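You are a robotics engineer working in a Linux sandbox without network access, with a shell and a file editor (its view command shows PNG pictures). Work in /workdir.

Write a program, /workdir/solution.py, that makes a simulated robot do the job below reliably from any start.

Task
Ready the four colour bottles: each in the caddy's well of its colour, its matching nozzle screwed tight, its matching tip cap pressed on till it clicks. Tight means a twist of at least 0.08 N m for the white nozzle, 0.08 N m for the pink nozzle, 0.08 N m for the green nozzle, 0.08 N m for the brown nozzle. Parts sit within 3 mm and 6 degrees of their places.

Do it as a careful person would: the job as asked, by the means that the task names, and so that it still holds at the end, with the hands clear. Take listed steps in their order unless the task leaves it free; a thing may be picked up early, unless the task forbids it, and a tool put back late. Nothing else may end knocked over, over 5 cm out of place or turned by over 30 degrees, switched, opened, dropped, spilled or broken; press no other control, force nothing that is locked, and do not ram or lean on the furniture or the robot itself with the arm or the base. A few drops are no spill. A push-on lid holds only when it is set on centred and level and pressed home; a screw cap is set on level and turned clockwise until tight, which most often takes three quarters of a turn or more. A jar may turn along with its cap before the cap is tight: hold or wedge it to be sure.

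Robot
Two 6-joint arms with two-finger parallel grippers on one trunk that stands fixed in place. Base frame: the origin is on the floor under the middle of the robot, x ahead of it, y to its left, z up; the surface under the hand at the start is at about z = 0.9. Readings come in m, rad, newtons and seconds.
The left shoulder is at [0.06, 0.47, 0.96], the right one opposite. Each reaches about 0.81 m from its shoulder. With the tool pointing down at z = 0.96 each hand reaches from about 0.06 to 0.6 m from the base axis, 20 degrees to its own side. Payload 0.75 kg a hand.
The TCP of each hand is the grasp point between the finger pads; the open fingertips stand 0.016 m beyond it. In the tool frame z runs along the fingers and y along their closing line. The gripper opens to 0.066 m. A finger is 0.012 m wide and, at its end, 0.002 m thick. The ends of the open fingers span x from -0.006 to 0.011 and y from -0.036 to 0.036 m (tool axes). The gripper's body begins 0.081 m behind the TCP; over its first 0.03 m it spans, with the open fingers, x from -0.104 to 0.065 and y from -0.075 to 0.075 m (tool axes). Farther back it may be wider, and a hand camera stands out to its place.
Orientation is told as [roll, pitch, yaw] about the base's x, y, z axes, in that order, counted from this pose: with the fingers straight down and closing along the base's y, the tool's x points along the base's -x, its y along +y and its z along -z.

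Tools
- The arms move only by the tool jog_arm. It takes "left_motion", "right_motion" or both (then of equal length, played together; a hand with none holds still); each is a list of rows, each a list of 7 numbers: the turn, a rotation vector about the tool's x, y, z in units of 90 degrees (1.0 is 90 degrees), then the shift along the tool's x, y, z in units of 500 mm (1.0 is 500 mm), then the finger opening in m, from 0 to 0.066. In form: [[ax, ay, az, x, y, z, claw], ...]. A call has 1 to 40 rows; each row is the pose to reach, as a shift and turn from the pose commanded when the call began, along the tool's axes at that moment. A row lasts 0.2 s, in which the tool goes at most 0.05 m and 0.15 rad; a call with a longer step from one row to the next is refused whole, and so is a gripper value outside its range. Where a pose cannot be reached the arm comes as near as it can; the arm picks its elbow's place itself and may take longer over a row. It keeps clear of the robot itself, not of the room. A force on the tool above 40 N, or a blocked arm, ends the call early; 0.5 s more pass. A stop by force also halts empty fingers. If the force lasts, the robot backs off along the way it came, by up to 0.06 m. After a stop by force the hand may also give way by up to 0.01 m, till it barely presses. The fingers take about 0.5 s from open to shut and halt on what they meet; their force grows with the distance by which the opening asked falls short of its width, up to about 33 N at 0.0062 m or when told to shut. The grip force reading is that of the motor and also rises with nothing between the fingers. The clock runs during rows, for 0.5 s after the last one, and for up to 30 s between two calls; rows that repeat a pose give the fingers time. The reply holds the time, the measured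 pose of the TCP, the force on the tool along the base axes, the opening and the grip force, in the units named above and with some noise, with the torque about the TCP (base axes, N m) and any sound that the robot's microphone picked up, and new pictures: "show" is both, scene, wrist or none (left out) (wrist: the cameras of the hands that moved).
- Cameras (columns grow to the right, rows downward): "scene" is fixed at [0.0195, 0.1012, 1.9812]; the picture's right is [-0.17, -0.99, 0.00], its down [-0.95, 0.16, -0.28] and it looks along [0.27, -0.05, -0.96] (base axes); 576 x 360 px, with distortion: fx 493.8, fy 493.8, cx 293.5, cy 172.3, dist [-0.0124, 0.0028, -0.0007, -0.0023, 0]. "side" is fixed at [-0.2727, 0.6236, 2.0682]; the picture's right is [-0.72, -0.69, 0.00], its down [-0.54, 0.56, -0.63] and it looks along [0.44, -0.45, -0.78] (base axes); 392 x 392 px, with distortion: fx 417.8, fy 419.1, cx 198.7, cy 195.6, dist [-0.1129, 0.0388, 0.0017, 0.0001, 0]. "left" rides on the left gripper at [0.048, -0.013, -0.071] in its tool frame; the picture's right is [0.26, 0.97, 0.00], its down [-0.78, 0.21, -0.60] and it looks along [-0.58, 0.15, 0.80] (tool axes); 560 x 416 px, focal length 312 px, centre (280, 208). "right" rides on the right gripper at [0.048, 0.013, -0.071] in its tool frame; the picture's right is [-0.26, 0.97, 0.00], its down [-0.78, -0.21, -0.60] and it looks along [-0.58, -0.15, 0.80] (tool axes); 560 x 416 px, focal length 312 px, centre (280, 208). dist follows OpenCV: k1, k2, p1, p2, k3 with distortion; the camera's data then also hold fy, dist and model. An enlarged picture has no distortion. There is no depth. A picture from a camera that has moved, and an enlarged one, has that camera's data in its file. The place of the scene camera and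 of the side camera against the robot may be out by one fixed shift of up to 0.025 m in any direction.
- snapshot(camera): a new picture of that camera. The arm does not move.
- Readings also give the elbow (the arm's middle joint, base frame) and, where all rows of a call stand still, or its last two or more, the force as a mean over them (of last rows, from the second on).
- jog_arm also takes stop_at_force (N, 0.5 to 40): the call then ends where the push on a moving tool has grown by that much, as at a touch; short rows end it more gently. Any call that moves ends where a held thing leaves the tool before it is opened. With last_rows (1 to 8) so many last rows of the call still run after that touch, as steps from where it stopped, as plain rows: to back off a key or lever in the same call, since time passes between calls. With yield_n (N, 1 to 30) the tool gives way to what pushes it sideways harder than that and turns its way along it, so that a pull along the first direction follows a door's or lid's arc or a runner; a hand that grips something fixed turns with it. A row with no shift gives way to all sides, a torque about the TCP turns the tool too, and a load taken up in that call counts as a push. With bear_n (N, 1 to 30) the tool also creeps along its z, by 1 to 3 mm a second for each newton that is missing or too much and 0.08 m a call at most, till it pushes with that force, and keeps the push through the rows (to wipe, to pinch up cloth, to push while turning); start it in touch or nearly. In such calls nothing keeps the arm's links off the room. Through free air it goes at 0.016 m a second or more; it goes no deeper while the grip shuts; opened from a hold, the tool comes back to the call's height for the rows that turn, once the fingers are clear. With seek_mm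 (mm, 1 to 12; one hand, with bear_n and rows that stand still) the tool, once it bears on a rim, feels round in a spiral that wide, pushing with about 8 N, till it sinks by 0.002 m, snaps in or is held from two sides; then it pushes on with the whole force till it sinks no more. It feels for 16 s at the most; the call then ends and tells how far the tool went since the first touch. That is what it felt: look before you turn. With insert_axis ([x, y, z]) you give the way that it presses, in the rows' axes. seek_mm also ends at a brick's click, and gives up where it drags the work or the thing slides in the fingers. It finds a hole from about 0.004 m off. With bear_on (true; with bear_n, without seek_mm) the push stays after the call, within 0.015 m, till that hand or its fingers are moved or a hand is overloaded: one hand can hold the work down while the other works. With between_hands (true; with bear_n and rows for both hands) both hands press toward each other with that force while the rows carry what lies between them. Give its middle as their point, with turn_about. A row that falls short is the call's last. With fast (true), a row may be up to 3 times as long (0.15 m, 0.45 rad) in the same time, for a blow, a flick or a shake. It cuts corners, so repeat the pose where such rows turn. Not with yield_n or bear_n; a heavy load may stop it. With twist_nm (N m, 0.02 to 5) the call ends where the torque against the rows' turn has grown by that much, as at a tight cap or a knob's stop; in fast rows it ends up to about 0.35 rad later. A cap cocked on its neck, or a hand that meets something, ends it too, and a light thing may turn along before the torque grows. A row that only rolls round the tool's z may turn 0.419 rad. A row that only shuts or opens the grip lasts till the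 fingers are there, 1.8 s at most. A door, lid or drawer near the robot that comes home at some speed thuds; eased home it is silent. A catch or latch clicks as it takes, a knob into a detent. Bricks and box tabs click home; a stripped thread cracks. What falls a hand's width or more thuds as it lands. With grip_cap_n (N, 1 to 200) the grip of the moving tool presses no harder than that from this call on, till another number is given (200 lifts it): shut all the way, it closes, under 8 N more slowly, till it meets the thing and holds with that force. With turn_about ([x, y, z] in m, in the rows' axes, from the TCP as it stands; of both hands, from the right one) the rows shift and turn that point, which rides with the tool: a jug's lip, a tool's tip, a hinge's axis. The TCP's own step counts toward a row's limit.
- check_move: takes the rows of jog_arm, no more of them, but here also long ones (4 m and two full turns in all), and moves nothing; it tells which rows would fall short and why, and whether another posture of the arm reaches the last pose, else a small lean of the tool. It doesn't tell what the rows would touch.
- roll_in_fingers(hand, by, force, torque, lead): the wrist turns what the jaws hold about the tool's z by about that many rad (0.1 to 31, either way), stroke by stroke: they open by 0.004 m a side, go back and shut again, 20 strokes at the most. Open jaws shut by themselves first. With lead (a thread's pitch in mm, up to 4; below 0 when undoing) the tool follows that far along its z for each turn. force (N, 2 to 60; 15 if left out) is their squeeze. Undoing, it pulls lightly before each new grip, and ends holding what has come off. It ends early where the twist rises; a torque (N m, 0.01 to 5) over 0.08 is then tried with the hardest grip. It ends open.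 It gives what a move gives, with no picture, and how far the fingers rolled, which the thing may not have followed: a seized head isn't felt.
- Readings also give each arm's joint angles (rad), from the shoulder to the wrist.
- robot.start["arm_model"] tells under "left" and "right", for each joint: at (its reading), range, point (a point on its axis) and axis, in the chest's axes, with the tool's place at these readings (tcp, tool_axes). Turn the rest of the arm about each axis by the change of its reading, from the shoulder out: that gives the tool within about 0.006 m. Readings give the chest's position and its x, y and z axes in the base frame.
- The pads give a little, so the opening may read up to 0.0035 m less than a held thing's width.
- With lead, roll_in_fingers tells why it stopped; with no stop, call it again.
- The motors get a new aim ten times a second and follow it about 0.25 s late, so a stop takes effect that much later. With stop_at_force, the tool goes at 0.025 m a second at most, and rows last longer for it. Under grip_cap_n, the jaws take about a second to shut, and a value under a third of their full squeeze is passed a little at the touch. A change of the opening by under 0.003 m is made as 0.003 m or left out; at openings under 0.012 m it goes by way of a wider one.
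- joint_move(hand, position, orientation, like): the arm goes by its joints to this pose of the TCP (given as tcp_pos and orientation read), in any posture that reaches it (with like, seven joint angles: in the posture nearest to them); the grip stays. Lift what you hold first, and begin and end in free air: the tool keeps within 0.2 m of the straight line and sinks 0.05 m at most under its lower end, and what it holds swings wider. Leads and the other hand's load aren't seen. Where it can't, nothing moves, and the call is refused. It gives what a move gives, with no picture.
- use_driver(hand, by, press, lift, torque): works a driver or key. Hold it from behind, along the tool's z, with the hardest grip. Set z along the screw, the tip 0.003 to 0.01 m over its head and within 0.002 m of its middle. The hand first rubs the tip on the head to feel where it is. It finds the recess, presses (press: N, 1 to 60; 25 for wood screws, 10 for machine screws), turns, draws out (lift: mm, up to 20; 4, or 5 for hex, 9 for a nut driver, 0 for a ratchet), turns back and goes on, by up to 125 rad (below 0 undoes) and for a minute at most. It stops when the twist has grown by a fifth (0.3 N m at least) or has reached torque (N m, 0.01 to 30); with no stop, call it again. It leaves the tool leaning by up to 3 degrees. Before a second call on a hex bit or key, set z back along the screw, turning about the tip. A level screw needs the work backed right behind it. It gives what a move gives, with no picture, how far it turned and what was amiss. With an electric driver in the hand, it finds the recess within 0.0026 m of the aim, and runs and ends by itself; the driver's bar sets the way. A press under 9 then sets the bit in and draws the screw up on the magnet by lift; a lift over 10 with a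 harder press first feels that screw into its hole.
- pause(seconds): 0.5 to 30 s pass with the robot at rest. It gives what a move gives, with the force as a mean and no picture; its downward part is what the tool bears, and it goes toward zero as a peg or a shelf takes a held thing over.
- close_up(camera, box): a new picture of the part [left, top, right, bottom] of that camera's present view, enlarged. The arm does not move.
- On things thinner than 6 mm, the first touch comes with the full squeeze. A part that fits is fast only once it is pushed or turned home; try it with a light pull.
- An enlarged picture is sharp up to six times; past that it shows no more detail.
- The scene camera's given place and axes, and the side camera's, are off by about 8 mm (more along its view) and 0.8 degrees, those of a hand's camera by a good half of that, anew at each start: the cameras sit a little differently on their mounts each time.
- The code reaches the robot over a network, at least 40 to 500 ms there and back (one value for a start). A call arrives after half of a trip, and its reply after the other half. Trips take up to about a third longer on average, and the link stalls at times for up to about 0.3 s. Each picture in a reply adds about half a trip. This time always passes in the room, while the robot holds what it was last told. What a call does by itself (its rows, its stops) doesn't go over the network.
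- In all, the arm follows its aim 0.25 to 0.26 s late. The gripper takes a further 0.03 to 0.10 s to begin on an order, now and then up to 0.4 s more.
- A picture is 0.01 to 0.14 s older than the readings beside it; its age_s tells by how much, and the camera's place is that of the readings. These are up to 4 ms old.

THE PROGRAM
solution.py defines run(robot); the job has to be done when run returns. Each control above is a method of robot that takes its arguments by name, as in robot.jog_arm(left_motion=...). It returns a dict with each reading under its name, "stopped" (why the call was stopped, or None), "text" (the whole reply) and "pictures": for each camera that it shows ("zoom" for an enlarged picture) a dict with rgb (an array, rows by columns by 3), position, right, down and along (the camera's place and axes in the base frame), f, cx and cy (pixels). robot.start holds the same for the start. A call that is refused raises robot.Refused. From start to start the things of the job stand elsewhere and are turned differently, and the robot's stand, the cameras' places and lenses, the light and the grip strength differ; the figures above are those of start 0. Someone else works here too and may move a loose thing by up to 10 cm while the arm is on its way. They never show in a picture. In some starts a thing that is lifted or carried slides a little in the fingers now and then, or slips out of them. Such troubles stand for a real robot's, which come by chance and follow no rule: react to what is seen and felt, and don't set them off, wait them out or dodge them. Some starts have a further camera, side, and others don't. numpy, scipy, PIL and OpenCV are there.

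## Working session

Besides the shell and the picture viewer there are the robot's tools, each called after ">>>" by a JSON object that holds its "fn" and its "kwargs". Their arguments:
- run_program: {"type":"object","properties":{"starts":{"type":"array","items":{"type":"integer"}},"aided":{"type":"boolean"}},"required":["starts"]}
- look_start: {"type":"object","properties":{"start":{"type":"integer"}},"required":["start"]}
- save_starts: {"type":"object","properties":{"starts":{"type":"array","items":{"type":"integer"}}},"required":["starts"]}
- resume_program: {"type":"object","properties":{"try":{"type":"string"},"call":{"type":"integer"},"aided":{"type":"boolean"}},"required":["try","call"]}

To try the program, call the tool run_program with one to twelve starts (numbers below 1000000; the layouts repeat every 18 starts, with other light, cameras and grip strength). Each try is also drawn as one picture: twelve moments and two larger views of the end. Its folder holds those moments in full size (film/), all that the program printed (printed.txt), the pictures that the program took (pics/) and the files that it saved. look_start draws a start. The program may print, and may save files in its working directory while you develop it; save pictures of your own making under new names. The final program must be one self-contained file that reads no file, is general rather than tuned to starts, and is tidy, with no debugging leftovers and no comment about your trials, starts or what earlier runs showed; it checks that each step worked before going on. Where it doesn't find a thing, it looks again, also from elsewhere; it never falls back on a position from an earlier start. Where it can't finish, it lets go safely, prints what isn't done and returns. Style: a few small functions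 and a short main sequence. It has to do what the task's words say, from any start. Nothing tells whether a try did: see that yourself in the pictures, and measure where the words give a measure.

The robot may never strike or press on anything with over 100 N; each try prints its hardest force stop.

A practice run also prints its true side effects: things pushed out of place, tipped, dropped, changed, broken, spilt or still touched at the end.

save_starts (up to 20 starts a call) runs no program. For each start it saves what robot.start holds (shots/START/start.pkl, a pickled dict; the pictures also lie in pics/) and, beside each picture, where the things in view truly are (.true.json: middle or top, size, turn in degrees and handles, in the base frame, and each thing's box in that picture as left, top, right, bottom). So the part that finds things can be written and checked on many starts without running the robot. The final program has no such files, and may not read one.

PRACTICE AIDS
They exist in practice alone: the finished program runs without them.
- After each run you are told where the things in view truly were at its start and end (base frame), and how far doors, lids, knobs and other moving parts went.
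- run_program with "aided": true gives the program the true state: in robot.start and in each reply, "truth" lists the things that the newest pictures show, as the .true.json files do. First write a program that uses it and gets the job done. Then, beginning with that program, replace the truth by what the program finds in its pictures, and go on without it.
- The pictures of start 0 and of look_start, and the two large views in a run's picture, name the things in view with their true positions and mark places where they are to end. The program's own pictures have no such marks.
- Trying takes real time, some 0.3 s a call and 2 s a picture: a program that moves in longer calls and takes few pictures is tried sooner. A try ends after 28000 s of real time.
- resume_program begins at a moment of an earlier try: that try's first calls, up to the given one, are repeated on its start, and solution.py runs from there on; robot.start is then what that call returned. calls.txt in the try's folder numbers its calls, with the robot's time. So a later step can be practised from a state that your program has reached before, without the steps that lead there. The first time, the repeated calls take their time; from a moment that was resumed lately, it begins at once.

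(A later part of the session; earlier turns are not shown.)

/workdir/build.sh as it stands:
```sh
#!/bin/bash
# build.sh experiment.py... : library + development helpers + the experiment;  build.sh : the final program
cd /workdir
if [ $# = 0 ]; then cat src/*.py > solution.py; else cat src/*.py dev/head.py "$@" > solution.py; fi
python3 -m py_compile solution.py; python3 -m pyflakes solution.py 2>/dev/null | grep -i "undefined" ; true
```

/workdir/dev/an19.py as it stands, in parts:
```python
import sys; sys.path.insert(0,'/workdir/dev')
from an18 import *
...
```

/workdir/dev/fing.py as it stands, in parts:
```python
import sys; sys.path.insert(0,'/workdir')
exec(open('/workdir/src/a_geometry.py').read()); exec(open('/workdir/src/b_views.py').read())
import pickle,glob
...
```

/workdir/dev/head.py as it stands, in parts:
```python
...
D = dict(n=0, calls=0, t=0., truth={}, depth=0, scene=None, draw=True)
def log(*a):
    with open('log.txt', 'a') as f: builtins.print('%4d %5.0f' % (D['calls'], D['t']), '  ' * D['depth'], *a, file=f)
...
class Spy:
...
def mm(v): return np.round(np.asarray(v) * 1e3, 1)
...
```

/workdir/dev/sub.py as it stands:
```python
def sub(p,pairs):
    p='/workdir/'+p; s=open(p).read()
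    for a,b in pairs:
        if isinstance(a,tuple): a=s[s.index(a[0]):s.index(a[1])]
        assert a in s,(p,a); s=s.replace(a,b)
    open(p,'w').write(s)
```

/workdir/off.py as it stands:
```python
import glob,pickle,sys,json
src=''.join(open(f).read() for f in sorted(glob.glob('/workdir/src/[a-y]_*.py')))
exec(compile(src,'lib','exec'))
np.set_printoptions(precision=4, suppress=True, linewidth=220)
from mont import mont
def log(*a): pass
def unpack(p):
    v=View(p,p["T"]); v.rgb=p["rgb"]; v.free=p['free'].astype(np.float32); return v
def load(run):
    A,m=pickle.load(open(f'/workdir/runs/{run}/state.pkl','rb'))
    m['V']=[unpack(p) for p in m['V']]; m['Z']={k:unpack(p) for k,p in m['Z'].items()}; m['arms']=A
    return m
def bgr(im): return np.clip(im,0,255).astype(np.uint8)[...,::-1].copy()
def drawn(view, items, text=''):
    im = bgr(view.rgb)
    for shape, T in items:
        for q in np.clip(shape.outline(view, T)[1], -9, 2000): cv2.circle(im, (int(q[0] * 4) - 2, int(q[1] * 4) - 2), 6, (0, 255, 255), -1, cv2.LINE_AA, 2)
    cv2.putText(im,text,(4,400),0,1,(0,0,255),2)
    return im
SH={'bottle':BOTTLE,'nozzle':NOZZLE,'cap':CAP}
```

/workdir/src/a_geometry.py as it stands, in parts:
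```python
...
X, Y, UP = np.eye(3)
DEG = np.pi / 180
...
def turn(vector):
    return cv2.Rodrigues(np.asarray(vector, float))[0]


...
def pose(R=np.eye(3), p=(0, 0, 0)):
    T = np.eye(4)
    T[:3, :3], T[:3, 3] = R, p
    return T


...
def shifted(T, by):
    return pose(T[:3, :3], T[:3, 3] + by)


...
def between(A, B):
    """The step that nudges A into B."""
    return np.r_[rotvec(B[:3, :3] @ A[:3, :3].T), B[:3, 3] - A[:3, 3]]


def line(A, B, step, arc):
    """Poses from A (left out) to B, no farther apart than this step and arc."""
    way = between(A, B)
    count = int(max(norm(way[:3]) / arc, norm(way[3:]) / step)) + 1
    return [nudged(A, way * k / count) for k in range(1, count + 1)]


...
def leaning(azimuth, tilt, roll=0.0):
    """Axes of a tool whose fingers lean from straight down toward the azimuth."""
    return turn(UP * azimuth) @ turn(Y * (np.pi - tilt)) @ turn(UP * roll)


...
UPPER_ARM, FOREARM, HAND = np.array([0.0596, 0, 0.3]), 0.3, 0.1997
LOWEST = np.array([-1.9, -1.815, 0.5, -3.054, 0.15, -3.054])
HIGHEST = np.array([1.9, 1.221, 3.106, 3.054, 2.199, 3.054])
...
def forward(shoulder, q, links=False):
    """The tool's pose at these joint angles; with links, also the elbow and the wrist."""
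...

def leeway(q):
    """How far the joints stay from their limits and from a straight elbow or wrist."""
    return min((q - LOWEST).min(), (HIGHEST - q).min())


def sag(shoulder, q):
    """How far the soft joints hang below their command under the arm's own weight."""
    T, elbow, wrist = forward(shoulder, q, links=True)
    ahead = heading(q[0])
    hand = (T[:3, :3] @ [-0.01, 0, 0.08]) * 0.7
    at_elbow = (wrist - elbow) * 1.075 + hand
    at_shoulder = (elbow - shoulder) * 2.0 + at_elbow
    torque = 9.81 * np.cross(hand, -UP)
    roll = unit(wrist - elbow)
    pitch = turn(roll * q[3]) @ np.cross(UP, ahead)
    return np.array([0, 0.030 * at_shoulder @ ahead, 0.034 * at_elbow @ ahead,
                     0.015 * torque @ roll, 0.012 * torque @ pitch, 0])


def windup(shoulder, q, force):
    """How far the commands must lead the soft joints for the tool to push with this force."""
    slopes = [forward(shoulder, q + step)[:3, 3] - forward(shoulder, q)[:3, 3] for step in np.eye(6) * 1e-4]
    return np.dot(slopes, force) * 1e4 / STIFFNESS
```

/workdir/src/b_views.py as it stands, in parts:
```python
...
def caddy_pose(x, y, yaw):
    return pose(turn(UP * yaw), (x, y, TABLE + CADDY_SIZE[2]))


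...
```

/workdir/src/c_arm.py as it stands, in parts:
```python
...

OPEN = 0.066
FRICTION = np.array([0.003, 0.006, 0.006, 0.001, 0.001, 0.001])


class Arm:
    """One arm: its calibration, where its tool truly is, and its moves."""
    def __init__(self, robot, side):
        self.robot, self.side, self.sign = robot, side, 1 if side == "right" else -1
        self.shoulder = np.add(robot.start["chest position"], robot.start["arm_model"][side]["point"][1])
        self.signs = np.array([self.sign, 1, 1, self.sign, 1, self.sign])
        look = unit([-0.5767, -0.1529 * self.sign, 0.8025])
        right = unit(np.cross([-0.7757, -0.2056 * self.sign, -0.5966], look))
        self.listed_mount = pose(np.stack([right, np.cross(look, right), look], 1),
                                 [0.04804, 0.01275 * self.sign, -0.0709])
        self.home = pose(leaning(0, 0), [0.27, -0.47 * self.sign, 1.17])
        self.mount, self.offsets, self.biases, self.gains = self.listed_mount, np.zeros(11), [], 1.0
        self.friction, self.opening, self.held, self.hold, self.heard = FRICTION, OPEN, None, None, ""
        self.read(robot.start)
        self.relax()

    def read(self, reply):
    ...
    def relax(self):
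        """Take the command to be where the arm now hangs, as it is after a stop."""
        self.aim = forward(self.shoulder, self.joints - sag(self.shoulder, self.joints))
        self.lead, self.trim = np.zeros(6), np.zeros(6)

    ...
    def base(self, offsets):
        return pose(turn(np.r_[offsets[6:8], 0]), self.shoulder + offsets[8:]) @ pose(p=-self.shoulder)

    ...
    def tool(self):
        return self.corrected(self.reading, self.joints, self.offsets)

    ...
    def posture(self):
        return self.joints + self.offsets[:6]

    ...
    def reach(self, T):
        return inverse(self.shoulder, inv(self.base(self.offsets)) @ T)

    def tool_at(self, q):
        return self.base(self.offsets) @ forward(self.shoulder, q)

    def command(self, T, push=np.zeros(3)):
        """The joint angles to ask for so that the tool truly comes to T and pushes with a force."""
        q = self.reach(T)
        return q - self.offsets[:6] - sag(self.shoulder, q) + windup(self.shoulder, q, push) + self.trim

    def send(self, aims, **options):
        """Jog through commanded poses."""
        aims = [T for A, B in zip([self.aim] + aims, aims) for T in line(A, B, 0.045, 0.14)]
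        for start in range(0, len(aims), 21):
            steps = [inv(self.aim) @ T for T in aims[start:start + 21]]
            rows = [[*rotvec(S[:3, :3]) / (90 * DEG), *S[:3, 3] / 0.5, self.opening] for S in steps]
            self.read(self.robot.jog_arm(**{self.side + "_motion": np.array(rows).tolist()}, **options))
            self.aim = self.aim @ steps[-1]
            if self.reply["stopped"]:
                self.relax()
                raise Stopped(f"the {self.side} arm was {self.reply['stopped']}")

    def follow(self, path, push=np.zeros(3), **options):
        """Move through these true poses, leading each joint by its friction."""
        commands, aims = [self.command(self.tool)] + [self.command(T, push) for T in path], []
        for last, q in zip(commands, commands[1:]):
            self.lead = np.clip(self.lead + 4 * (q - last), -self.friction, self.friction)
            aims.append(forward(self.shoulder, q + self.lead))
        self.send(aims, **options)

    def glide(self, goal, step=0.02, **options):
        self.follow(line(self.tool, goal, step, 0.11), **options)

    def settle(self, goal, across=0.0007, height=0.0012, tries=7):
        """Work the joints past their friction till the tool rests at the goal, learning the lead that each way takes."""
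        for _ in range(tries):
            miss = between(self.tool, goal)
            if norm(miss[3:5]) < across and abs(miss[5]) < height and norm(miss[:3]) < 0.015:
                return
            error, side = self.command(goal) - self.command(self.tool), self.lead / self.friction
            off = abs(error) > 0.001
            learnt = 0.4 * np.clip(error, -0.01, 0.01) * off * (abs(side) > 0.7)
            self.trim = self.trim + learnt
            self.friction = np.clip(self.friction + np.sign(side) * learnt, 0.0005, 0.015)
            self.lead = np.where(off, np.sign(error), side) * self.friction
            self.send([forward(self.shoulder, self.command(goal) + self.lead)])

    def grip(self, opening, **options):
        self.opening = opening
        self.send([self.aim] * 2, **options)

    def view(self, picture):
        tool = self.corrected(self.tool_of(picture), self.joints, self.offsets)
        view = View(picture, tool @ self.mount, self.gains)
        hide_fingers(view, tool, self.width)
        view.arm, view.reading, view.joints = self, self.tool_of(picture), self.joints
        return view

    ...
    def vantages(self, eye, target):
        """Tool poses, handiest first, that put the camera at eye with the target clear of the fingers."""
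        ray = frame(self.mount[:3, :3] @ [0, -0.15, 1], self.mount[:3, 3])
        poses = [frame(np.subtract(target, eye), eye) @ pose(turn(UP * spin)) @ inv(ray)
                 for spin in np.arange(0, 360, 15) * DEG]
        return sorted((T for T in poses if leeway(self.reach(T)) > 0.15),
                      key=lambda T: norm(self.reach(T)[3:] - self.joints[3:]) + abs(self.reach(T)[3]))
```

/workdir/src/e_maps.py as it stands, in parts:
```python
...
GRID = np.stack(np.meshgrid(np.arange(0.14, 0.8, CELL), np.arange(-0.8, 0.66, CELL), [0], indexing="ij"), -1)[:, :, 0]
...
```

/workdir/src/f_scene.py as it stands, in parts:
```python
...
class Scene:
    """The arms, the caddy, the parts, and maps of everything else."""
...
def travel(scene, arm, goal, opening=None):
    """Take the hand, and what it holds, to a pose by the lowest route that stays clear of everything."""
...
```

>>> {"fn": "resume_program", "kwargs": {"try": "038_start13", "call": 1286, "aided": true}}

```text
start 13: the program ran to its end; ended at 2215 s after 6 calls; force stops 0; side effects: none; picture: runs/043_start13/film.png
truly, at the start (base frame, m): colour caddy middle [0.392, 0.061, 0.921], turned -114.0 degrees; white squeeze bottle middle [0.43, 0.286, 0.967], turned -140.0 degrees; pink squeeze bottle middle [0.355, 0.288, 0.967], turned -94.0 degrees; green squeeze bottle middle [0.359, 0.378, 0.967], turned -86.0 degrees; brown squeeze bottle middle [0.449, 0.374, 0.967], turned -78.0 degrees; white nozzle middle [0.411, -0.256, 0.923], turned 180.0 degrees; pink nozzle middle [0.558, -0.39, 0.915], turned 48.0 degrees; green nozzle middle [0.537, -0.263, 0.915], turned 120.0 degrees; brown nozzle middle [0.437, -0.21, 0.93], turned -90.0 degrees; white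 tip cap middle [0.374, -0.19, 0.914], turned -173.0 degrees; pink tip cap middle [0.479, -0.226, 0.914], turned -37.0 degrees; green tip cap middle [0.333, -0.279, 0.914], turned 5.0 degrees; brown tip cap middle [0.371, -0.239, 0.914], turned -25.0 degrees; nozzle board middle [0.405, -0.235, 0.907], turned -90.0 degrees; bottle board middle [0.402, 0.331, 0.904], turned -92.0 degrees; colour bottle leaflet middle [0.631, 0.029, 1.033], turned -90.0 degrees
truly, at the end (base frame, m): colour caddy middle [0.392, 0.06, 0.921], turned -114.0 degrees; white squeeze bottle middle [0.44, 0.15, 0.971], turned 10.0 degrees; pink squeeze bottle middle [0.412, 0.088, 0.971], turned -110.0 degrees; green squeeze bottle middle [0.385, 0.026, 0.971], turned 102.0 degrees; brown squeeze bottle middle [0.358, -0.036, 0.971], turned 162.0 degrees; white nozzle middle [0.44, 0.15, 1.041], turned 173.0 degrees; pink nozzle middle [0.412, 0.088, 1.041], turned 55.0 degrees; green nozzle middle [0.385, 0.026, 1.041], turned -130.0 degrees; brown nozzle middle [0.358, -0.036, 1.041], turned -52.0 degrees; white tip cap middle [0.375, -0.191, 0.915], turned -83.0 degrees; pink tip cap middle [0.502, 0.091, 0.907], turned -68.0 degrees; green tip cap middle [0.385, 0.026, 1.062], turned 169.0 degrees; brown tip cap middle [0.358, -0.036, 1.062], turned -108.0 degrees; bottle board middle [0.402, 0.331, 0.904], turned -92.0 degrees; nozzle cap middle [0.604, -0.482, 1.061], turned -70.0 degrees; nozzle board middle [0.405, -0.235, 0.907], turned -90.0 degrees
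truly, parts that move: digital scale tare button slides from 0 (shut) to 2 (open) mm: -0 at the start, -0 to -0 on the way, -0 at the end
```

```bash
cd /workdir; cut -c1-250 runs/043_start13/log.txt
```

```text
1294  2201      [ 1.336  0.662  1.292 -1.937  1.178 -1.034] [0.368 0.081 1.077]
1294  2201      [ 1.336  0.556  1.292 -1.937  1.178 -1.034] [0.364 0.066 1.14 ]
1294  2201      [ 1.336  0.451  1.292 -1.937  1.178 -1.034] [0.359 0.044 1.202]
1294  2201      [ 1.336  0.345  1.292 -1.937  1.178 -1.034] [0.352 0.017 1.26 ]
1294  2201      [ 1.303  0.313  1.3   -1.889  1.197 -1.009] [ 0.369 -0.008  1.267]
1294  2201      [ 1.235  0.248  1.316 -1.791  1.236 -0.958] [ 0.397 -0.058  1.277]
1294  2201      [ 1.167  0.184  1.332 -1.694  1.274 -0.907] [ 0.419 -0.108  1.285]
1294  2201      [ 1.099  0.119  1.348 -1.597  1.313 -0.856] [ 0.433 -0.159  1.29 ]
1294  2201      [ 1.031  0.055  1.364 -1.5    1.351 -0.805] [ 0.441 -0.208  1.293]
1294  2201      [ 0.963 -0.01   1.38  -1.402  1.39  -0.755] [ 0.443 -0.254  1.294]
1294  2201      [ 0.895 -0.074  1.396 -1.305  1.429 -0.704] [ 0.439 -0.298  1.293]
1294  2201      [ 0.827 -0.139  1.412 -1.208  1.467 -0.653] [ 0.43  -0.338  1.291]
1294  2201      [ 0.759 -0.203  1.428 -1.111  1.506 -0.602] [ 0.416 -0.374  1.288]
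1294  2201      [ 0.692 -0.268  1.444 -1.014  1.545 -0.552] [ 0.399 -0.405  1.285]
1294  2201      [ 0.624 -0.332  1.46  -0.916  1.583 -0.501] [ 0.379 -0.432  1.281]
1294  2201      [ 0.556 -0.397  1.476 -0.819  1.622 -0.45 ] [ 0.356 -0.453  1.277]
1294  2201      [ 0.488 -0.461  1.492 -0.722  1.661 -0.399] [ 0.332 -0.47   1.272]
1294  2201      [ 0.42  -0.526  1.508 -0.625  1.699 -0.349] [ 0.306 -0.483  1.268]
1294  2201      [ 0.352 -0.59   1.524 -0.528  1.738 -0.298] [ 0.28  -0.491  1.265]
1294  2201      [ 0.284 -0.655  1.54  -0.43   1.776 -0.247] [ 0.253 -0.495  1.261]
1294  2201      [ 0.216 -0.719  1.556 -0.333  1.815 -0.196] [ 0.226 -0.495  1.258]
1294  2201      [ 0.149 -0.784  1.572 -0.236  1.854 -0.145] [ 0.2   -0.491  1.255]
1294  2201      [ 0.081 -0.848  1.588 -0.139  1.892 -0.095] [ 0.174 -0.483  1.252]
1294  2201      [-3.129 -0.871  1.604  0.181  2.924 -2.994] [ 0.149 -0.473  1.249]
1294  2201      [ 3.12  -0.847  1.612 -0.027  2.9    3.094] [ 0.137 -0.467  1.247]
1294  2201      [-0.021 -0.828  1.612  0.007  1.95  -0.019] [ 0.17  -0.467  1.236]
1294  2201      [-0.021 -0.712  1.612  0.007  1.95  -0.019] [ 0.201 -0.468  1.222]
1294  2201      [-0.021 -0.596  1.612  0.007  1.95  -0.019] [ 0.23  -0.469  1.203]
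1294  2201      [-0.021 -0.479  1.612  0.007  1.95  -0.019] [ 0.257 -0.47   1.182]
1294  2201      [-0.021 -0.421  1.612  0.007  1.95  -0.019] [ 0.27 -0.47  1.17]
1294  2201  rows 59
1295  2207  0 asked [ 0.851 -0.106  1.407 -1.241  1.469 -0.639] got [0.852, -0.098, 0.0, 1.415, -1.23, 1.468, -0.648] [-10.6  20.6   9.5   2.    3.8  -8.5] 
1296  2212  21 asked [ 0.138 -0.77   1.577 -0.214  1.872 -0.106] got [0.056, -0.771, 0.0, 1.576, -0.173, 1.862, -0.169] [ 1.6  0.   5.8  0.3 -3.3 -1.4] 
1297  2213  42 asked [-0.066 -0.417  1.613  0.079  1.991  0.045] got [-0.545, -0.883, 0.0, 1.604, 0.229, 1.984, -0.407] [-124.8 -514.9   61.8 -108.6   -9.6   73.3] right hand out of reach, approached as far as the arm can: row 4 (row 4: the arm can't
1297  2213  the right arm did not get to [ 0.27 -0.47  1.17]
1298  2215  joint_move [-0.061 -0.431  0.     1.618  0.078  1.99   0.045] [-0.059, -0.433, 0.0, 1.62, 0.079, 1.991, 0.038] [  0.2 -13.9   9.5  -0.    0.4   2.8] 
```

```bash
cd /workdir; for d in runs/034_* runs/027_* runs/038_*; do echo $d $(stat -c '%y' $d/solution.py | cut -c12-19) $(ls -tr $d | head -1) $(stat -c '%y' $d/$(ls -tr $d | head -1) | cut -c12-19) $(stat -c '%y' $d/film.png | cut -c12-19) $(tail -1 $d/calls.txt); done; nproc; free -g | head -2; time python3 dev/an21.py 2>&1 | tail -60
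```

```text
runs/034_start1 22:31:45 film.png 00:00:00 00:00:00 5 14.2 s jog_arm
runs/034_start10 22:32:13 film.png 00:00:00 00:00:00 3 6.2 s jog_arm
runs/034_start11 22:32:27 film.png 00:00:00 00:00:00
runs/034_start13 22:31:45 film.png 00:00:00 00:00:00 6 15.9 s jog_arm
runs/034_start2 22:32:28 film.png 00:00:00 00:00:00 6 16.1 s jog_arm
runs/034_start3 22:32:13 film.png 00:00:00 00:00:00 4 9.2 s jog_arm
runs/034_start4 22:32:27 film.png 00:00:00 00:00:00 6 16.0 s jog_arm
runs/034_start5 22:32:28 film.png 00:00:00 00:00:00 3 6.3 s jog_arm
runs/034_start6 22:31:45 film.png 00:00:00 00:00:00 5 15.3 s jog_arm
runs/034_start7 22:32:12 film.png 00:00:00 00:00:00 3 6.0 s jog_arm
runs/034_start8 22:32:12 film.png 00:00:00 00:00:00 4 9.1 s jog_arm
runs/034_start9 22:31:46 film.png 00:00:00 00:00:00 3 7.0 s jog_arm
runs/027_start10 20:46:06 film.png 00:00:00 00:00:00 90 95.0 s joint_move
runs/027_start11 20:46:02 film.png 00:00:00 00:00:00 90 110.4 s joint_move
runs/027_start12 20:46:05 film.png 00:00:00 00:00:00 90 98.1 s joint_move
runs/027_start13 20:45:41 film.png 00:00:00 00:00:00 90 108.7 s joint_move
runs/027_start14 20:46:03 film.png 00:00:00 00:00:00 90 99.0 s joint_move
runs/027_start3 20:45:40 film.png 00:00:00 00:00:00 90 147.3 s joint_move
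runs/027_start7 20:45:40 film.png 00:00:00 00:00:00 90 100.4 s joint_move
runs/027_start8 20:45:41 film.png 00:00:00 00:00:00 90 111.0 s joint_move
runs/038_start13 00:03:52 film.png 00:00:00 00:00:00 1325 2411.2 s jog_arm
runs/038_start9 00:03:52 film.png 00:00:00 00:00:00 977 2077.9 s jog_arm
2
               total        used        free      shared  buff/cache   available
Mem:               3           0           3           0           0           3
038_start13 1098 observe brown nozzle 0.64>0.89 [ 3.5  0.8 -0.3] [3.5 3.8 0.9] 0.0 1
038_start13 1110 hold brown tip cap 0.77>0.72 [ 3.7  2.2 -2.7] [ 1.8 11.   4.2] 27.0 17
038_start13 1113 observe brown nozzle 0.68>0.65 [ 3.  -0.4 -0.4] [2.7 2.4 2.3] 0.0 0
038_start13 1167 hold pink tip cap 0.87>1.02 [-0.3  5.9  5.3] [0.1 6.5 1.9] 2.0 1
038_start13 1182 hold pink tip cap 0.74>0.99 [-1.2  5.7  4.5] [ 2.2  6.6 -9.6] 5.0 7
038_start13 1203 hold pink tip cap 0.72>1.00 [-0.5  5.8  4. ] [  5.3   7.4 -13.6] 5.0 8
038_start13 1250 hold pink tip cap 0.98>1.00 [-2.2  5.5  3.7] [ 1.6  7.5 -0.1] 1.0 1
038_start13 1270 hold pink tip cap 0.79>0.97 [-8.4  4.6 13.7] [ 1.6  8.1 -1.1] 9.0 11
038_start13 1286 observe pink tip cap 0.43>0.33 [-88.8   4.7 155.7] [-88.7   1.7 156.6] 90.0 0
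035 257 brown nozzle [ 0.5 -0.6 -0.4] [ 0.4 -0.2 -0.4] 1.00 1.00
035 336 green nozzle [0.1 0.9 0. ] [ 0.9  0.9 -0.5] 1.00 0.90
035 427 pink nozzle [-0.3  0.4  0. ] [-0.5  0.4 -0.1] 0.97 0.99
035 519 white nozzle [ 2.5  0.2 -1.6] [ 0.4 -0.2 -0.3] 0.74 0.99
035 534 white nozzle [ 2.3  0.  -2.5] [ 0.5 -0.4 -1.5] 0.85 1.00
035 549 white nozzle [ 2.   0.6 -2. ] [ 1.8  0.7 -1.9] 0.77 0.96
035 588 white nozzle [-1.  -0.3 -0.9] [-1.3 -0.2 -1. ] 0.89 0.94
035 694 brown tip cap [ 0.6 -0.4  0.3] [ 0.4 -0.2  0.4] 0.27 0.97
035 737 green tip cap [ 0.3  0.5 -0.8] [ 0.3  0.6 -0.9] 0.97 0.89
035 771 green tip cap [2.6 1.4 3.8] [ 7.6  5.9 17.8] 0.15 0.39
035 782 green tip cap [ 1.2  1.5 14.5] [ 2.9  3.7 37.9] 0.15 0.28
037 520 white nozzle [ 0.5  0.3 -0.9] [-0.2 -0.8 -0.2] 0.79 0.94
037 623 brown tip cap [ 0.8 -0.7  0.7] [ 0.4 -0.5  0.2] 0.57 1.01
037 635 brown tip cap [ 1.1 -0.7  0.2] [ 1.3 -0.7  0.5] 0.97 0.85
037 724 green tip cap [0.1 0.5 0.7] [0.  0.4 0.6] 0.23 1.00
037 752 pink tip cap [-1.3  0.3  0. ] [-1.2  0.3 -0. ] 0.37 1.02
037 789 white tip cap [ 0.9  0.2 -0.2] [ 0.8  0.1 -0.1] 0.37 1.00
038 243 brown nozzle [ 4.9  5.4 -4.5] [-1.4 -0.8  0.1] 0.90 0.87
038 325 brown nozzle [ 3.4 -4.9  0.4] [-1.   0.4  0.3] 1.00 0.98
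038 430 green nozzle [ 0.2 -1.8  0.8] [ 1.1 -0.9 -0.2] 0.25 0.99
038 752 pink nozzle [-0.1 -0.8  0.4] [-0.1 -0.1  0. ] 0.85 0.97
038 766 pink nozzle [-0.6 -1.8  0. ] [-0.  -0.7 -0.6] 0.80 0.97
038 777 pink nozzle [-0.6 -1.1  0.3] [-0.1  0.2 -0.2] 0.84 0.97
038 820 pink nozzle [-0.4 -0.7  0.2] [-0.   0.1 -0.2] 0.92 0.96
038 939 white nozzle [-0.2 -0.4 -0.1] [-0.4 -0.3  0.1] 0.90 0.93
038 1033 brown tip cap [-1.   5.4  3.1] [-0.7  1.6  1.2] 0.93 0.99
038 1044 brown tip cap [-0.9  6.8  3. ] [-0.6  3.5  1.2] 0.94 0.84
038 1054 brown tip cap [-0.9  5.4  1.7] [-0.6  3.5 -0.3] 0.84 0.99
038 1098 brown tip cap [-1.1  7.6  2.2] [-1.1  3.9  0.7] 0.89 0.91
038 1113 brown tip cap [ 0.8  2.4 -2.3] [-0.8  8.7  1.9] 0.65 0.72
038 1140 green tip cap [-0.5  0.7  0.6] [ 0.1  0.8 -0.5] 1.02 1.00
038 1171 pink tip cap [-1.7 -1.5  5.7] [-1.3 -0.6  2. ] 1.00 1.02
038 1189 pink tip cap [-2.1 -1.6  4.9] [ 1.2 -0.7 -9.3] 1.00 0.99
038 1212 pink tip cap [-2.3 -1.7  4.4] [  3.6  -0.1 -13.6] 1.00 1.00
038 1256 pink tip cap [-3.8 -1.3  4.1] [-0.   0.6  0.3] 1.00 1.00
038 1273 pink tip cap [-10.7  -3.1  14. ] [-0.   0.6 -2. ] 0.97 0.97
038 274 brown nozzle [ 0.4  0.4 -0.1] [ 0.3  0.3 -0.2] 1.00 0.99
038 384 green nozzle [-0.7 -0.3  0.4] [-0.7 -0.2  0.1] 0.85 0.99
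038 495 pink nozzle [-0.4 -0.3  0.2] [ 0.   0.  -0.3] 0.85 0.98
038 609 white nozzle [-0.5 -1.   0.2] [-0.5 -1.   0.3] 0.93 0.97
038 622 white nozzle [ 0.3 -1.1  0.5] [ 0.1 -1.1  0.8] 0.82 0.69
038 634 white nozzle [-1.4 -0.9 -0.3] [-1.5 -0.5 -0.5] 0.69 0.91
038 735 brown tip cap [0.  2.3 0.9] [-0.1  0.8  0.4] 0.98 0.93
038 767 green tip cap [ 2.5 -1.9  0.7] [ 0.8 -1.3  0.1] 0.95 1.00
038 837 pink tip cap [1.9 0.3 1.1] [ 0.6  0.3 -0.1] 1.00 0.99
038 878 white tip cap [ 3.7 -0.1  0.7] [1.5 0.1 0.4] 0.95 1.00
038 892 white tip cap [ 3.1 -0.7  0.7] [ 1.3 -0.5  0.3] 0.95 0.99
038 914 white tip cap [ 2.8 -0.6  0. ] [ 1.  -0.4 -0.5] 0.95 0.97
038 966 white tip cap [ 2.  -0.6 -0.2] [ 0.7 -0.4 -0.7] 0.97 0.93
[ 1.8946  2.8593  5.6183 11.0998]
[1.0475 1.4901 3.5706 9.6284]tail: cannot open 'runs/034_start11/calls.txt' for reading: No such file or directory

real	0m12.468s
user	0m21.327s
sys	0m1.077s
```

```bash
cd /workdir; cp -r src old/src_043; cat > /tmp/ed.py <<'EOF'
import sys; sys.path.insert(0,'/workdir/dev')
from sub import sub
sub('/workdir/src/a_geometry.py',[(('def leeway(q):','def sag('),'''def leeway(q):
    """How far the joints stay from their limits, from a straight elbow or wrist, and from folding over the shoulder."""
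    ahead = (turn(Y * q[1]) @ UPPER_ARM)[0] + FOREARM * np.sin(q[1] + q[2])
    return min((q - LOWEST).min(), (HIGHEST - q).min(), 4 * (ahead - 0.06))


''')])
sub('/workdir/src/c_arm.py',[
('FRICTION = np.array([0.003, 0.006, 0.006, 0.001, 0.001, 0.001])','FRICTION = np.array([0.003, 0.007, 0.006, 0.002, 0.002, 0.002])'),
('self.friction, self.opening, self.held, self.hold, self.heard = FRICTION, OPEN, None, None, ""','self.opening, self.held, self.hold, self.heard = OPEN, None, None, ""'),
('self.lead, self.trim = np.zeros(6), np.zeros(6)','self.goal, self.lead, self.trim = self.tool, np.zeros(6), np.zeros(3)'),
(('    def tool_at(self, q):','    def send('),'''    def tool_at(self, q):
        return self.base(self.offsets) @ forward(self.shoulder, q)

    def leeway(self, q):
        return min(leeway(q), leeway(q - self.offsets[:6]))

    def command(self, T, push=np.zeros(3)):
        """The joint angles to ask for so that the tool truly comes to T and pushes with a force."""
        q = self.reach(shifted(T, self.trim))
        return q - self.offsets[:6] - sag(self.shoulder, q) + windup(self.shoulder, q, push)

'''),
(('    def follow(self','    def grip('),'''    def follow(self, path, push=np.zeros(3), **options):
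        """Move through these true poses, leading each joint by its friction."""
        commands, aims = [self.command(self.goal)] + [self.command(T, push) for T in path], []
        for last, q in zip(commands, commands[1:]):
            self.lead = np.clip(self.lead + 4 * (q - last), -FRICTION, FRICTION)
            aims.append(forward(self.shoulder, q + self.lead))
        self.goal = path[-1]
        self.send(aims, **options)

    def glide(self, goal, step=0.012, **options):
        self.follow(line(self.goal, goal, step, 0.11), **options)

    def settle(self, goal, way, tolerance=0.0006, tries=5):
        """Run up to the goal along a way, always alike so that the joints' friction repeats, till the miss is gone."""
        run = self.command(goal) - self.command(shifted(goal, -way * RUN))
        run = np.copysign(np.maximum(abs(run), FRICTION * WIG), run)
        for _ in range(tries):
            self.goal, self.lead = goal, np.copysign(FRICTION, run)
            q = self.command(goal) + self.lead
            self.send([forward(self.shoulder, q - (run + 2 * self.lead) * back) for back in (1, 1, 0.6, 0.3, 0.1, 0)])
            miss = goal[:3, 3] - self.tool[:3, 3]
            if norm(np.cross(miss, way)) < tolerance and abs(miss @ way) < 2 * tolerance:
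                return
            self.trim = np.clip(self.trim + miss, -0.012, 0.012)

    def swing(self, goal):
        """Go to a pose by the joints, into the usual posture."""
        q = self.command(goal)
        T = forward(self.shoulder, q)
        angles = Rotation.from_matrix(T[:3, :3] * [-1, 1, -1]).as_euler("xyz")
        self.read(self.robot.joint_move(hand=self.side, position=T[:3, 3].tolist(), orientation=angles.tolist(),
                                        like=np.insert(q * self.signs, 2, 0).tolist()))
        self.aim, self.goal = T, goal

'''),
('if leeway(self.reach(T)) > 0.15','if self.leeway(self.reach(T)) > 0.12'),
('OPEN = 0.066\n','OPEN = 0.066\nRUN, WIG = 0.015, 2\n'),
])
EOF
python3 /tmp/ed.py; cat dev/sub.py; cat > dev/x8.py <<'EOF'
Arm.settle = _settle
def run(robot):
  global RUN, WIG
  try:
    scene = Scene(Spy(robot)); scene.clutter = np.ones(GRID.shape[:2]), np.zeros(GRID.shape[:2]); scene.caddy = caddy_pose(.4, 0, -1.6)
    arm = scene.arms[0]
    for az, lean, roll, p in ((60, 45, 0, (.40, .05, 1.07)), (40, 0, 180, (.40, -.1, 1.07)), (100, 88, 0, (.37, -.04, 1.1)), (20, 75, 170, (.42, -.1, 1.1)), (70, 30, 170, (.36, .0, 1.08))):
      goal = pose(leaning(az * DEG, lean * DEG, roll * DEG), p)
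      if arm.leeway(arm.reach(goal)) < .05: log('skip', az); continue
      for RUN, WIG in ((.015, 2), (.015, 4), (.008, 2), (.025, 2)):
        arm.trim = arm.trim * 0
        travel(scene, arm, shifted(goal, UP * .02 + X * .01))
        D['trail'], D['goal'] = [], goal
        arm.settle(goal, -UP); trail, D['goal'] = D['trail'], None; out = []
        for d in (.004, .01):
            g = shifted(goal, -UP * d); arm.glide(g, .003); out.append(mm(between(g, arm.tool)[3:]))
        log(az, RUN, WIG, *['%.1f,%.1f,%.1f' % tuple(t) for t in trail], '|', *out, mm(between(g, arm.tool)[:3]))
  except Exception: log(traceback.format_exc())
EOF
./build.sh dev/x8.py
```

```text
def sub(p,pairs):
    p='/workdir/'+p; s=open(p).read()
    for a,b in pairs:
        if isinstance(a,tuple): a=s[s.index(a[0]):s.index(a[1])]
        assert a in s,(p,a); s=s.replace(a,b)
    open(p,'w').write(s)Traceback (most recent call last):
  File "/tmp/ed.py", line 3, in <module>
    sub('/workdir/src/a_geometry.py',[(('def leeway(q):','def sag('),'''def leeway(q):
    ~~~^^^^^^^^^^^^^^^^^^^^^^^^^^^^^^^^^^^^^^^^^^^^^^^^^^^^^^^^^^^^^^^^^^^^^^^^^^^^^^^
        """How far the joints stay from their limits, from a straight elbow or wrist, and from folding over the shoulder."""
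        ^^^^^^^^^^^^^^^^^^^^^^^^^^^^^^^^^^^^^^^^^^^^^^^^^^^^^^^^^^^^^^^^^^^^^^^^^^^^^^^^^^^^^^^^^^^^^^^^^^^^^^^^^^^^^^^^^^^^
    ...<3 lines>...
    
    
    ''')])
    ^^^^^^
  File "/workdir/dev/sub.py", line 2, in sub
    p='/workdir/'+p; s=open(p).read()
                       ~~~~^^^
FileNotFoundError: [Errno 2] No such file or directory: '/workdir//workdir/src/a_geometry.py'
```

>>> {"fn": "run_program", "kwargs": {"starts": [13,9,8], "aided": true}}

```text
start 13: the program ran to its end; ended at 0 s after 0 calls; force stops 0; side effects: none; picture: runs/044_start13/film.png
truly, at the start (base frame, m): colour caddy middle [0.392, 0.061, 0.921], turned -114.0 degrees; white squeeze bottle middle [0.43, 0.286, 0.967], turned -140.0 degrees; pink squeeze bottle middle [0.355, 0.288, 0.967], turned -94.0 degrees; green squeeze bottle middle [0.359, 0.378, 0.967], turned -86.0 degrees; brown squeeze bottle middle [0.449, 0.374, 0.967], turned -78.0 degrees; white nozzle middle [0.411, -0.256, 0.923], turned 180.0 degrees; pink nozzle middle [0.558, -0.39, 0.915], turned 48.0 degrees; green nozzle middle [0.537, -0.263, 0.915], turned 120.0 degrees; brown nozzle middle [0.437, -0.21, 0.93], turned -90.0 degrees; white tip cap middle [0.374, -0.19, 0.914], turned -173.0 degrees; pink tip cap middle [0.479, -0.226, 0.914], turned -37.0 degrees; green tip cap middle [0.333, -0.279, 0.914], turned 5.0 degrees; brown tip cap middle [0.371, -0.239, 0.914], turned -25.0 degrees; nozzle board middle [0.405, -0.235, 0.907], turned -90.0 degrees; bottle board middle [0.402, 0.331, 0.904], turned -92.0 degrees; colour bottle leaflet middle [0.631, 0.029, 1.033], turned -90.0 degrees
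truly, at the end (base frame, m): colour caddy middle [0.392, 0.061, 0.921], turned -114.0 degrees; white squeeze bottle middle [0.43, 0.286, 0.967], turned -140.0 degrees; pink squeeze bottle middle [0.355, 0.288, 0.967], turned -94.0 degrees; green squeeze bottle middle [0.359, 0.378, 0.967], turned -86.0 degrees; brown squeeze bottle middle [0.449, 0.374, 0.967], turned -78.0 degrees; white nozzle middle [0.411, -0.256, 0.923], turned 180.0 degrees; pink nozzle middle [0.558, -0.39, 0.915], turned 48.0 degrees; green nozzle middle [0.537, -0.263, 0.915], turned 120.0 degrees; brown nozzle middle [0.437, -0.21, 0.93], turned -90.0 degrees; white tip cap middle [0.374, -0.19, 0.914], turned -173.0 degrees; pink tip cap middle [0.479, -0.226, 0.914], turned -37.0 degrees; green tip cap middle [0.333, -0.279, 0.914], turned 5.0 degrees; brown tip cap middle [0.371, -0.239, 0.914], turned -25.0 degrees; nozzle board middle [0.405, -0.235, 0.907], turned -90.0 degrees; bottle board middle [0.402, 0.331, 0.904], turned -92.0 degrees; colour bottle leaflet middle [0.631, 0.029, 1.033], turned -90.0 degrees

start 9: the program ran to its end; ended at 0 s after 0 calls; force stops 0; side effects: none; picture: runs/044_start9/film.png
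truly, at the start (base frame, m): colour caddy middle [0.371, -0.077, 0.921], turned -88.0 degrees; white squeeze bottle middle [0.4, 0.14, 0.967], turned -100.0 degrees; pink squeeze bottle middle [0.311, 0.156, 0.967], turned -54.0 degrees; green squeeze bottle middle [0.31, 0.23, 0.967], turned -84.0 degrees; brown squeeze bottle middle [0.4, 0.23, 0.967], turned -76.0 degrees; white nozzle middle [0.386, -0.406, 0.93], turned -92.0 degrees; pink nozzle middle [0.525, -0.375, 0.915], turned 102.0 degrees; green nozzle middle [0.476, -0.266, 0.911], turned 139.0 degrees; brown nozzle middle [0.38, -0.356, 0.93], turned -92.0 degrees; white tip cap middle [0.34, -0.393, 0.914], turned -31.0 degrees; pink tip cap middle [0.505, -0.452, 0.906], turned 140.0 degrees; green tip cap middle [0.454, -0.449, 0.906], turned -35.0 degrees; brown tip cap middle [0.326, -0.361, 0.914], turned 16.0 degrees; nozzle board middle [0.347, -0.379, 0.907], turned -92.0 degrees; digital scale tare button middle [0.544, 0.38, 0.919], slid to -0.0 (shut 0.0, open 0.002); bottle board middle [0.355, 0.185, 0.904], turned -90.0 degrees
truly, at the end (base frame, m): colour caddy middle [0.371, -0.077, 0.921], turned -88.0 degrees; white squeeze bottle middle [0.4, 0.14, 0.967], turned -100.0 degrees; pink squeeze bottle middle [0.311, 0.156, 0.967], turned -54.0 degrees; green squeeze bottle middle [0.31, 0.23, 0.967], turned -84.0 degrees; brown squeeze bottle middle [0.4, 0.23, 0.967], turned -76.0 degrees; white nozzle middle [0.386, -0.406, 0.93], turned -92.0 degrees; pink nozzle middle [0.525, -0.375, 0.915], turned 102.0 degrees; green nozzle middle [0.476, -0.266, 0.911], turned 139.0 degrees; brown nozzle middle [0.38, -0.356, 0.93], turned -92.0 degrees; white tip cap middle [0.34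, -0.393, 0.914], turned -31.0 degrees; pink tip cap middle [0.505, -0.452, 0.906], turned 140.0 degrees; green tip cap middle [0.454, -0.449, 0.906], turned -35.0 degrees; brown tip cap middle [0.326, -0.361, 0.914], turned 16.0 degrees; nozzle board middle [0.347, -0.379, 0.907], turned -92.0 degrees; digital scale tare button middle [0.544, 0.38, 0.919], slid to -0.0 (shut 0.0, open 0.002); bottle board middle [0.355, 0.185, 0.904], turned -90.0 degrees
truly, parts that move: digital scale tare button slides from 0 (shut) to 2 (open) mm: -0 at the start, -0 to -0 on the way, -0 at the end

start 8: the program ran to its end; ended at 0 s after 0 calls; force stops 0; side effects: none; picture: runs/044_start8/film.png
truly, at the start (base frame, m): colour caddy middle [0.434, -0.048, 0.921], turned -101.0 degrees; white squeeze bottle middle [0.448, 0.207, 0.967], turned 46.0 degrees; pink squeeze bottle middle [0.36, 0.19, 0.967], turned -92.0 degrees; green squeeze bottle middle [0.36, 0.28, 0.967], turned -84.0 degrees; brown squeeze bottle middle [0.45, 0.28, 0.967], turned -76.0 degrees; white nozzle middle [0.445, -0.36, 0.93], turned -90.0 degrees; pink nozzle middle [0.292, -0.353, 0.911], turned -180.0 degrees; green nozzle middle [0.509, -0.444, 0.915], turned -114.0 degrees; brown nozzle middle [0.437, -0.31, 0.93], turned -90.0 degrees; white tip cap middle [0.399, -0.368, 0.914], turned -153.0 degrees; pink tip cap middle [0.297, -0.428, 0.906], turned -138.0 degrees; green tip cap middle [0.514, -0.55, 0.906], turned 72.0 degrees; brown tip cap middle [0.359, -0.378, 0.914], turned -136.0 degrees; nozzle board middle [0.405, -0.335, 0.907], turned -90.0 degrees; digital scale tare button middle [0.594, 0.43, 0.919], slid to -0.0 (shut 0.0, open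 0.002); bottle board middle [0.405, 0.235, 0.904], turned -90.0 degrees
truly, at the end (base frame, m): colour caddy middle [0.434, -0.048, 0.921], turned -101.0 degrees; white squeeze bottle middle [0.448, 0.207, 0.967], turned 46.0 degrees; pink squeeze bottle middle [0.36, 0.19, 0.967], turned -92.0 degrees; green squeeze bottle middle [0.36, 0.28, 0.967], turned -84.0 degrees; brown squeeze bottle middle [0.45, 0.28, 0.967], turned -76.0 degrees; white nozzle middle [0.445, -0.36, 0.93], turned -90.0 degrees; pink nozzle middle [0.292, -0.353, 0.911], turned -180.0 degrees; green nozzle middle [0.509, -0.444, 0.915], turned -114.0 degrees; brown nozzle middle [0.437, -0.31, 0.93], turned -90.0 degrees; white tip cap middle [0.399, -0.368, 0.914], turned -153.0 degrees; pink tip cap middle [0.297, -0.428, 0.906], turned -138.0 degrees; green tip cap middle [0.514, -0.55, 0.906], turned 72.0 degrees; brown tip cap middle [0.359, -0.378, 0.914], turned -136.0 degrees; nozzle board middle [0.405, -0.335, 0.907], turned -90.0 degrees; digital scale tare button middle [0.594, 0.43, 0.919], slid to -0.0 (shut 0.0, open 0.002); bottle board middle [0.405, 0.235, 0.904], turned -90.0 degrees
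truly, parts that move: digital scale tare button slides from 0 (shut) to 2 (open) mm: -0 at the start, -0 to -0 on the way, -0 at the end
```

```bash
cd /workdir; cut -c12-250 runs/044_start*/log.txt
```

```text
 Traceback (most recent call last):
ution.py", line 1639, in run
leeway(arm.reach(goal)) < .05: log('skip', az); continue
^^^^^^
ror: 'Arm' object has no attribute 'leeway'

 Traceback (most recent call last):
ution.py", line 1639, in run
leeway(arm.reach(goal)) < .05: log('skip', az); continue
^^^^^^
ror: 'Arm' object has no attribute 'leeway'

 Traceback (most recent call last):
ution.py", line 1639, in run
leeway(arm.reach(goal)) < .05: log('skip', az); continue
^^^^^^
ror: 'Arm' object has no attribute 'leeway'
```

```bash
cd /workdir; sed -i "s#'/workdir/src#'src#" /tmp/ed.py; python3 /tmp/ed.py && ./build.sh dev/x8.py && echo built
```

```text
built
```

>>> {"fn": "run_program", "kwargs": {"starts": [13,9], "aided": true}}

```text
start 13: the program ran to its end; ended at 184 s after 100 calls; force stops 0; side effects: none; picture: runs/045_start13/film.png
truly, at the start (base frame, m): colour caddy middle [0.392, 0.061, 0.921], turned -114.0 degrees; white squeeze bottle middle [0.43, 0.286, 0.967], turned -140.0 degrees; pink squeeze bottle middle [0.355, 0.288, 0.967], turned -94.0 degrees; green squeeze bottle middle [0.359, 0.378, 0.967], turned -86.0 degrees; brown squeeze bottle middle [0.449, 0.374, 0.967], turned -78.0 degrees; white nozzle middle [0.411, -0.256, 0.923], turned 180.0 degrees; pink nozzle middle [0.558, -0.39, 0.915], turned 48.0 degrees; green nozzle middle [0.537, -0.263, 0.915], turned 120.0 degrees; brown nozzle middle [0.437, -0.21, 0.93], turned -90.0 degrees; white tip cap middle [0.374, -0.19, 0.914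], turned -173.0 degrees; pink tip cap middle [0.479, -0.226, 0.914], turned -37.0 degrees; green tip cap middle [0.333, -0.279, 0.914], turned 5.0 degrees; brown tip cap middle [0.371, -0.239, 0.914], turned -25.0 degrees; nozzle board middle [0.405, -0.235, 0.907], turned -90.0 degrees; bottle board middle [0.402, 0.331, 0.904], turned -92.0 degrees; colour bottle leaflet middle [0.631, 0.029, 1.033], turned -90.0 degrees
truly, at the end (base frame, m): colour caddy middle [0.392, 0.061, 0.921], turned -114.0 degrees; white squeeze bottle middle [0.43, 0.286, 0.967], turned -140.0 degrees; pink squeeze bottle middle [0.355, 0.288, 0.967], turned -94.0 degrees; green squeeze bottle middle [0.359, 0.378, 0.967], turned -86.0 degrees; brown squeeze bottle middle [0.449, 0.374, 0.967], turned -78.0 degrees; white nozzle middle [0.411, -0.256, 0.923], turned 180.0 degrees; pink nozzle middle [0.558, -0.39, 0.915], turned 48.0 degrees; green nozzle middle [0.537, -0.263, 0.915], turned 120.0 degrees; brown nozzle middle [0.437, -0.21, 0.93], turned -90.0 degrees; white tip cap middle [0.374, -0.19, 0.914], turned -173.0 degrees; pink tip cap middle [0.479, -0.226, 0.914], turned -37.0 degrees; green tip cap middle [0.333, -0.279, 0.914], turned 5.0 degrees; brown tip cap middle [0.371, -0.239, 0.914], turned -25.0 degrees; colour bottle leaflet middle [0.631, 0.029, 1.033], turned -90.0 degrees; nozzle board middle [0.405, -0.235, 0.907], turned -90.0 degrees; bottle board middle [0.402, 0.331, 0.904], turned -92.0 degrees

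start 9: the program ran to its end; ended at 227 s after 109 calls; force stops 0; side effects: none; picture: runs/045_start9/film.png
truly, at the start (base frame, m): colour caddy middle [0.371, -0.077, 0.921], turned -88.0 degrees; white squeeze bottle middle [0.4, 0.14, 0.967], turned -100.0 degrees; pink squeeze bottle middle [0.311, 0.156, 0.967], turned -54.0 degrees; green squeeze bottle middle [0.31, 0.23, 0.967], turned -84.0 degrees; brown squeeze bottle middle [0.4, 0.23, 0.967], turned -76.0 degrees; white nozzle middle [0.386, -0.406, 0.93], turned -92.0 degrees; pink nozzle middle [0.525, -0.375, 0.915], turned 102.0 degrees; green nozzle middle [0.476, -0.266, 0.911], turned 139.0 degrees; brown nozzle middle [0.38, -0.356, 0.93], turned -92.0 degrees; white tip cap middle [0.34, -0.393, 0.914], turned -31.0 degrees; pink tip cap middle [0.505, -0.452, 0.906], turned 140.0 degrees; green tip cap middle [0.454, -0.449, 0.906], turned -35.0 degrees; brown tip cap middle [0.326, -0.361, 0.914], turned 16.0 degrees; nozzle board middle [0.347, -0.379, 0.907], turned -92.0 degrees; digital scale tare button middle [0.544, 0.38, 0.919], slid to -0.0 (shut 0.0, open 0.002); bottle board middle [0.355, 0.185, 0.904], turned -90.0 degrees
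truly, at the end (base frame, m): colour caddy middle [0.371, -0.077, 0.921], turned -88.0 degrees; white squeeze bottle middle [0.4, 0.14, 0.967], turned -100.0 degrees; pink squeeze bottle middle [0.311, 0.156, 0.967], turned -54.0 degrees; green squeeze bottle middle [0.31, 0.23, 0.967], turned -84.0 degrees; brown squeeze bottle middle [0.4, 0.23, 0.967], turned -76.0 degrees; white nozzle middle [0.386, -0.406, 0.93], turned -92.0 degrees; pink nozzle middle [0.525, -0.375, 0.915], turned 102.0 degrees; green nozzle middle [0.476, -0.266, 0.911], turned 139.0 degrees; brown nozzle middle [0.38, -0.356, 0.93], turned -92.0 degrees; white tip cap middle [0.34, -0.393, 0.914], turned -31.0 degrees; pink tip cap middle [0.505, -0.452, 0.906], turned 140.0 degrees; green tip cap middle [0.454, -0.449, 0.906], turned -35.0 degrees; brown tip cap middle [0.326, -0.361, 0.914], turned 16.0 degrees; bottle board middle [0.355, 0.185, 0.904], turned -90.0 degrees; colour bottle leaflet middle [0.583, -0.096, 1.033], turned -89.0 degrees; digital scale tare button middle [0.544, 0.38, 0.919], slid to -0.0 (shut 0.0, open 0.002)
truly, parts that move: digital scale tare button slides from 0 (shut) to 2 (open) mm: -0 at the start, -0 to -0 on the way, -0 at the end
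```

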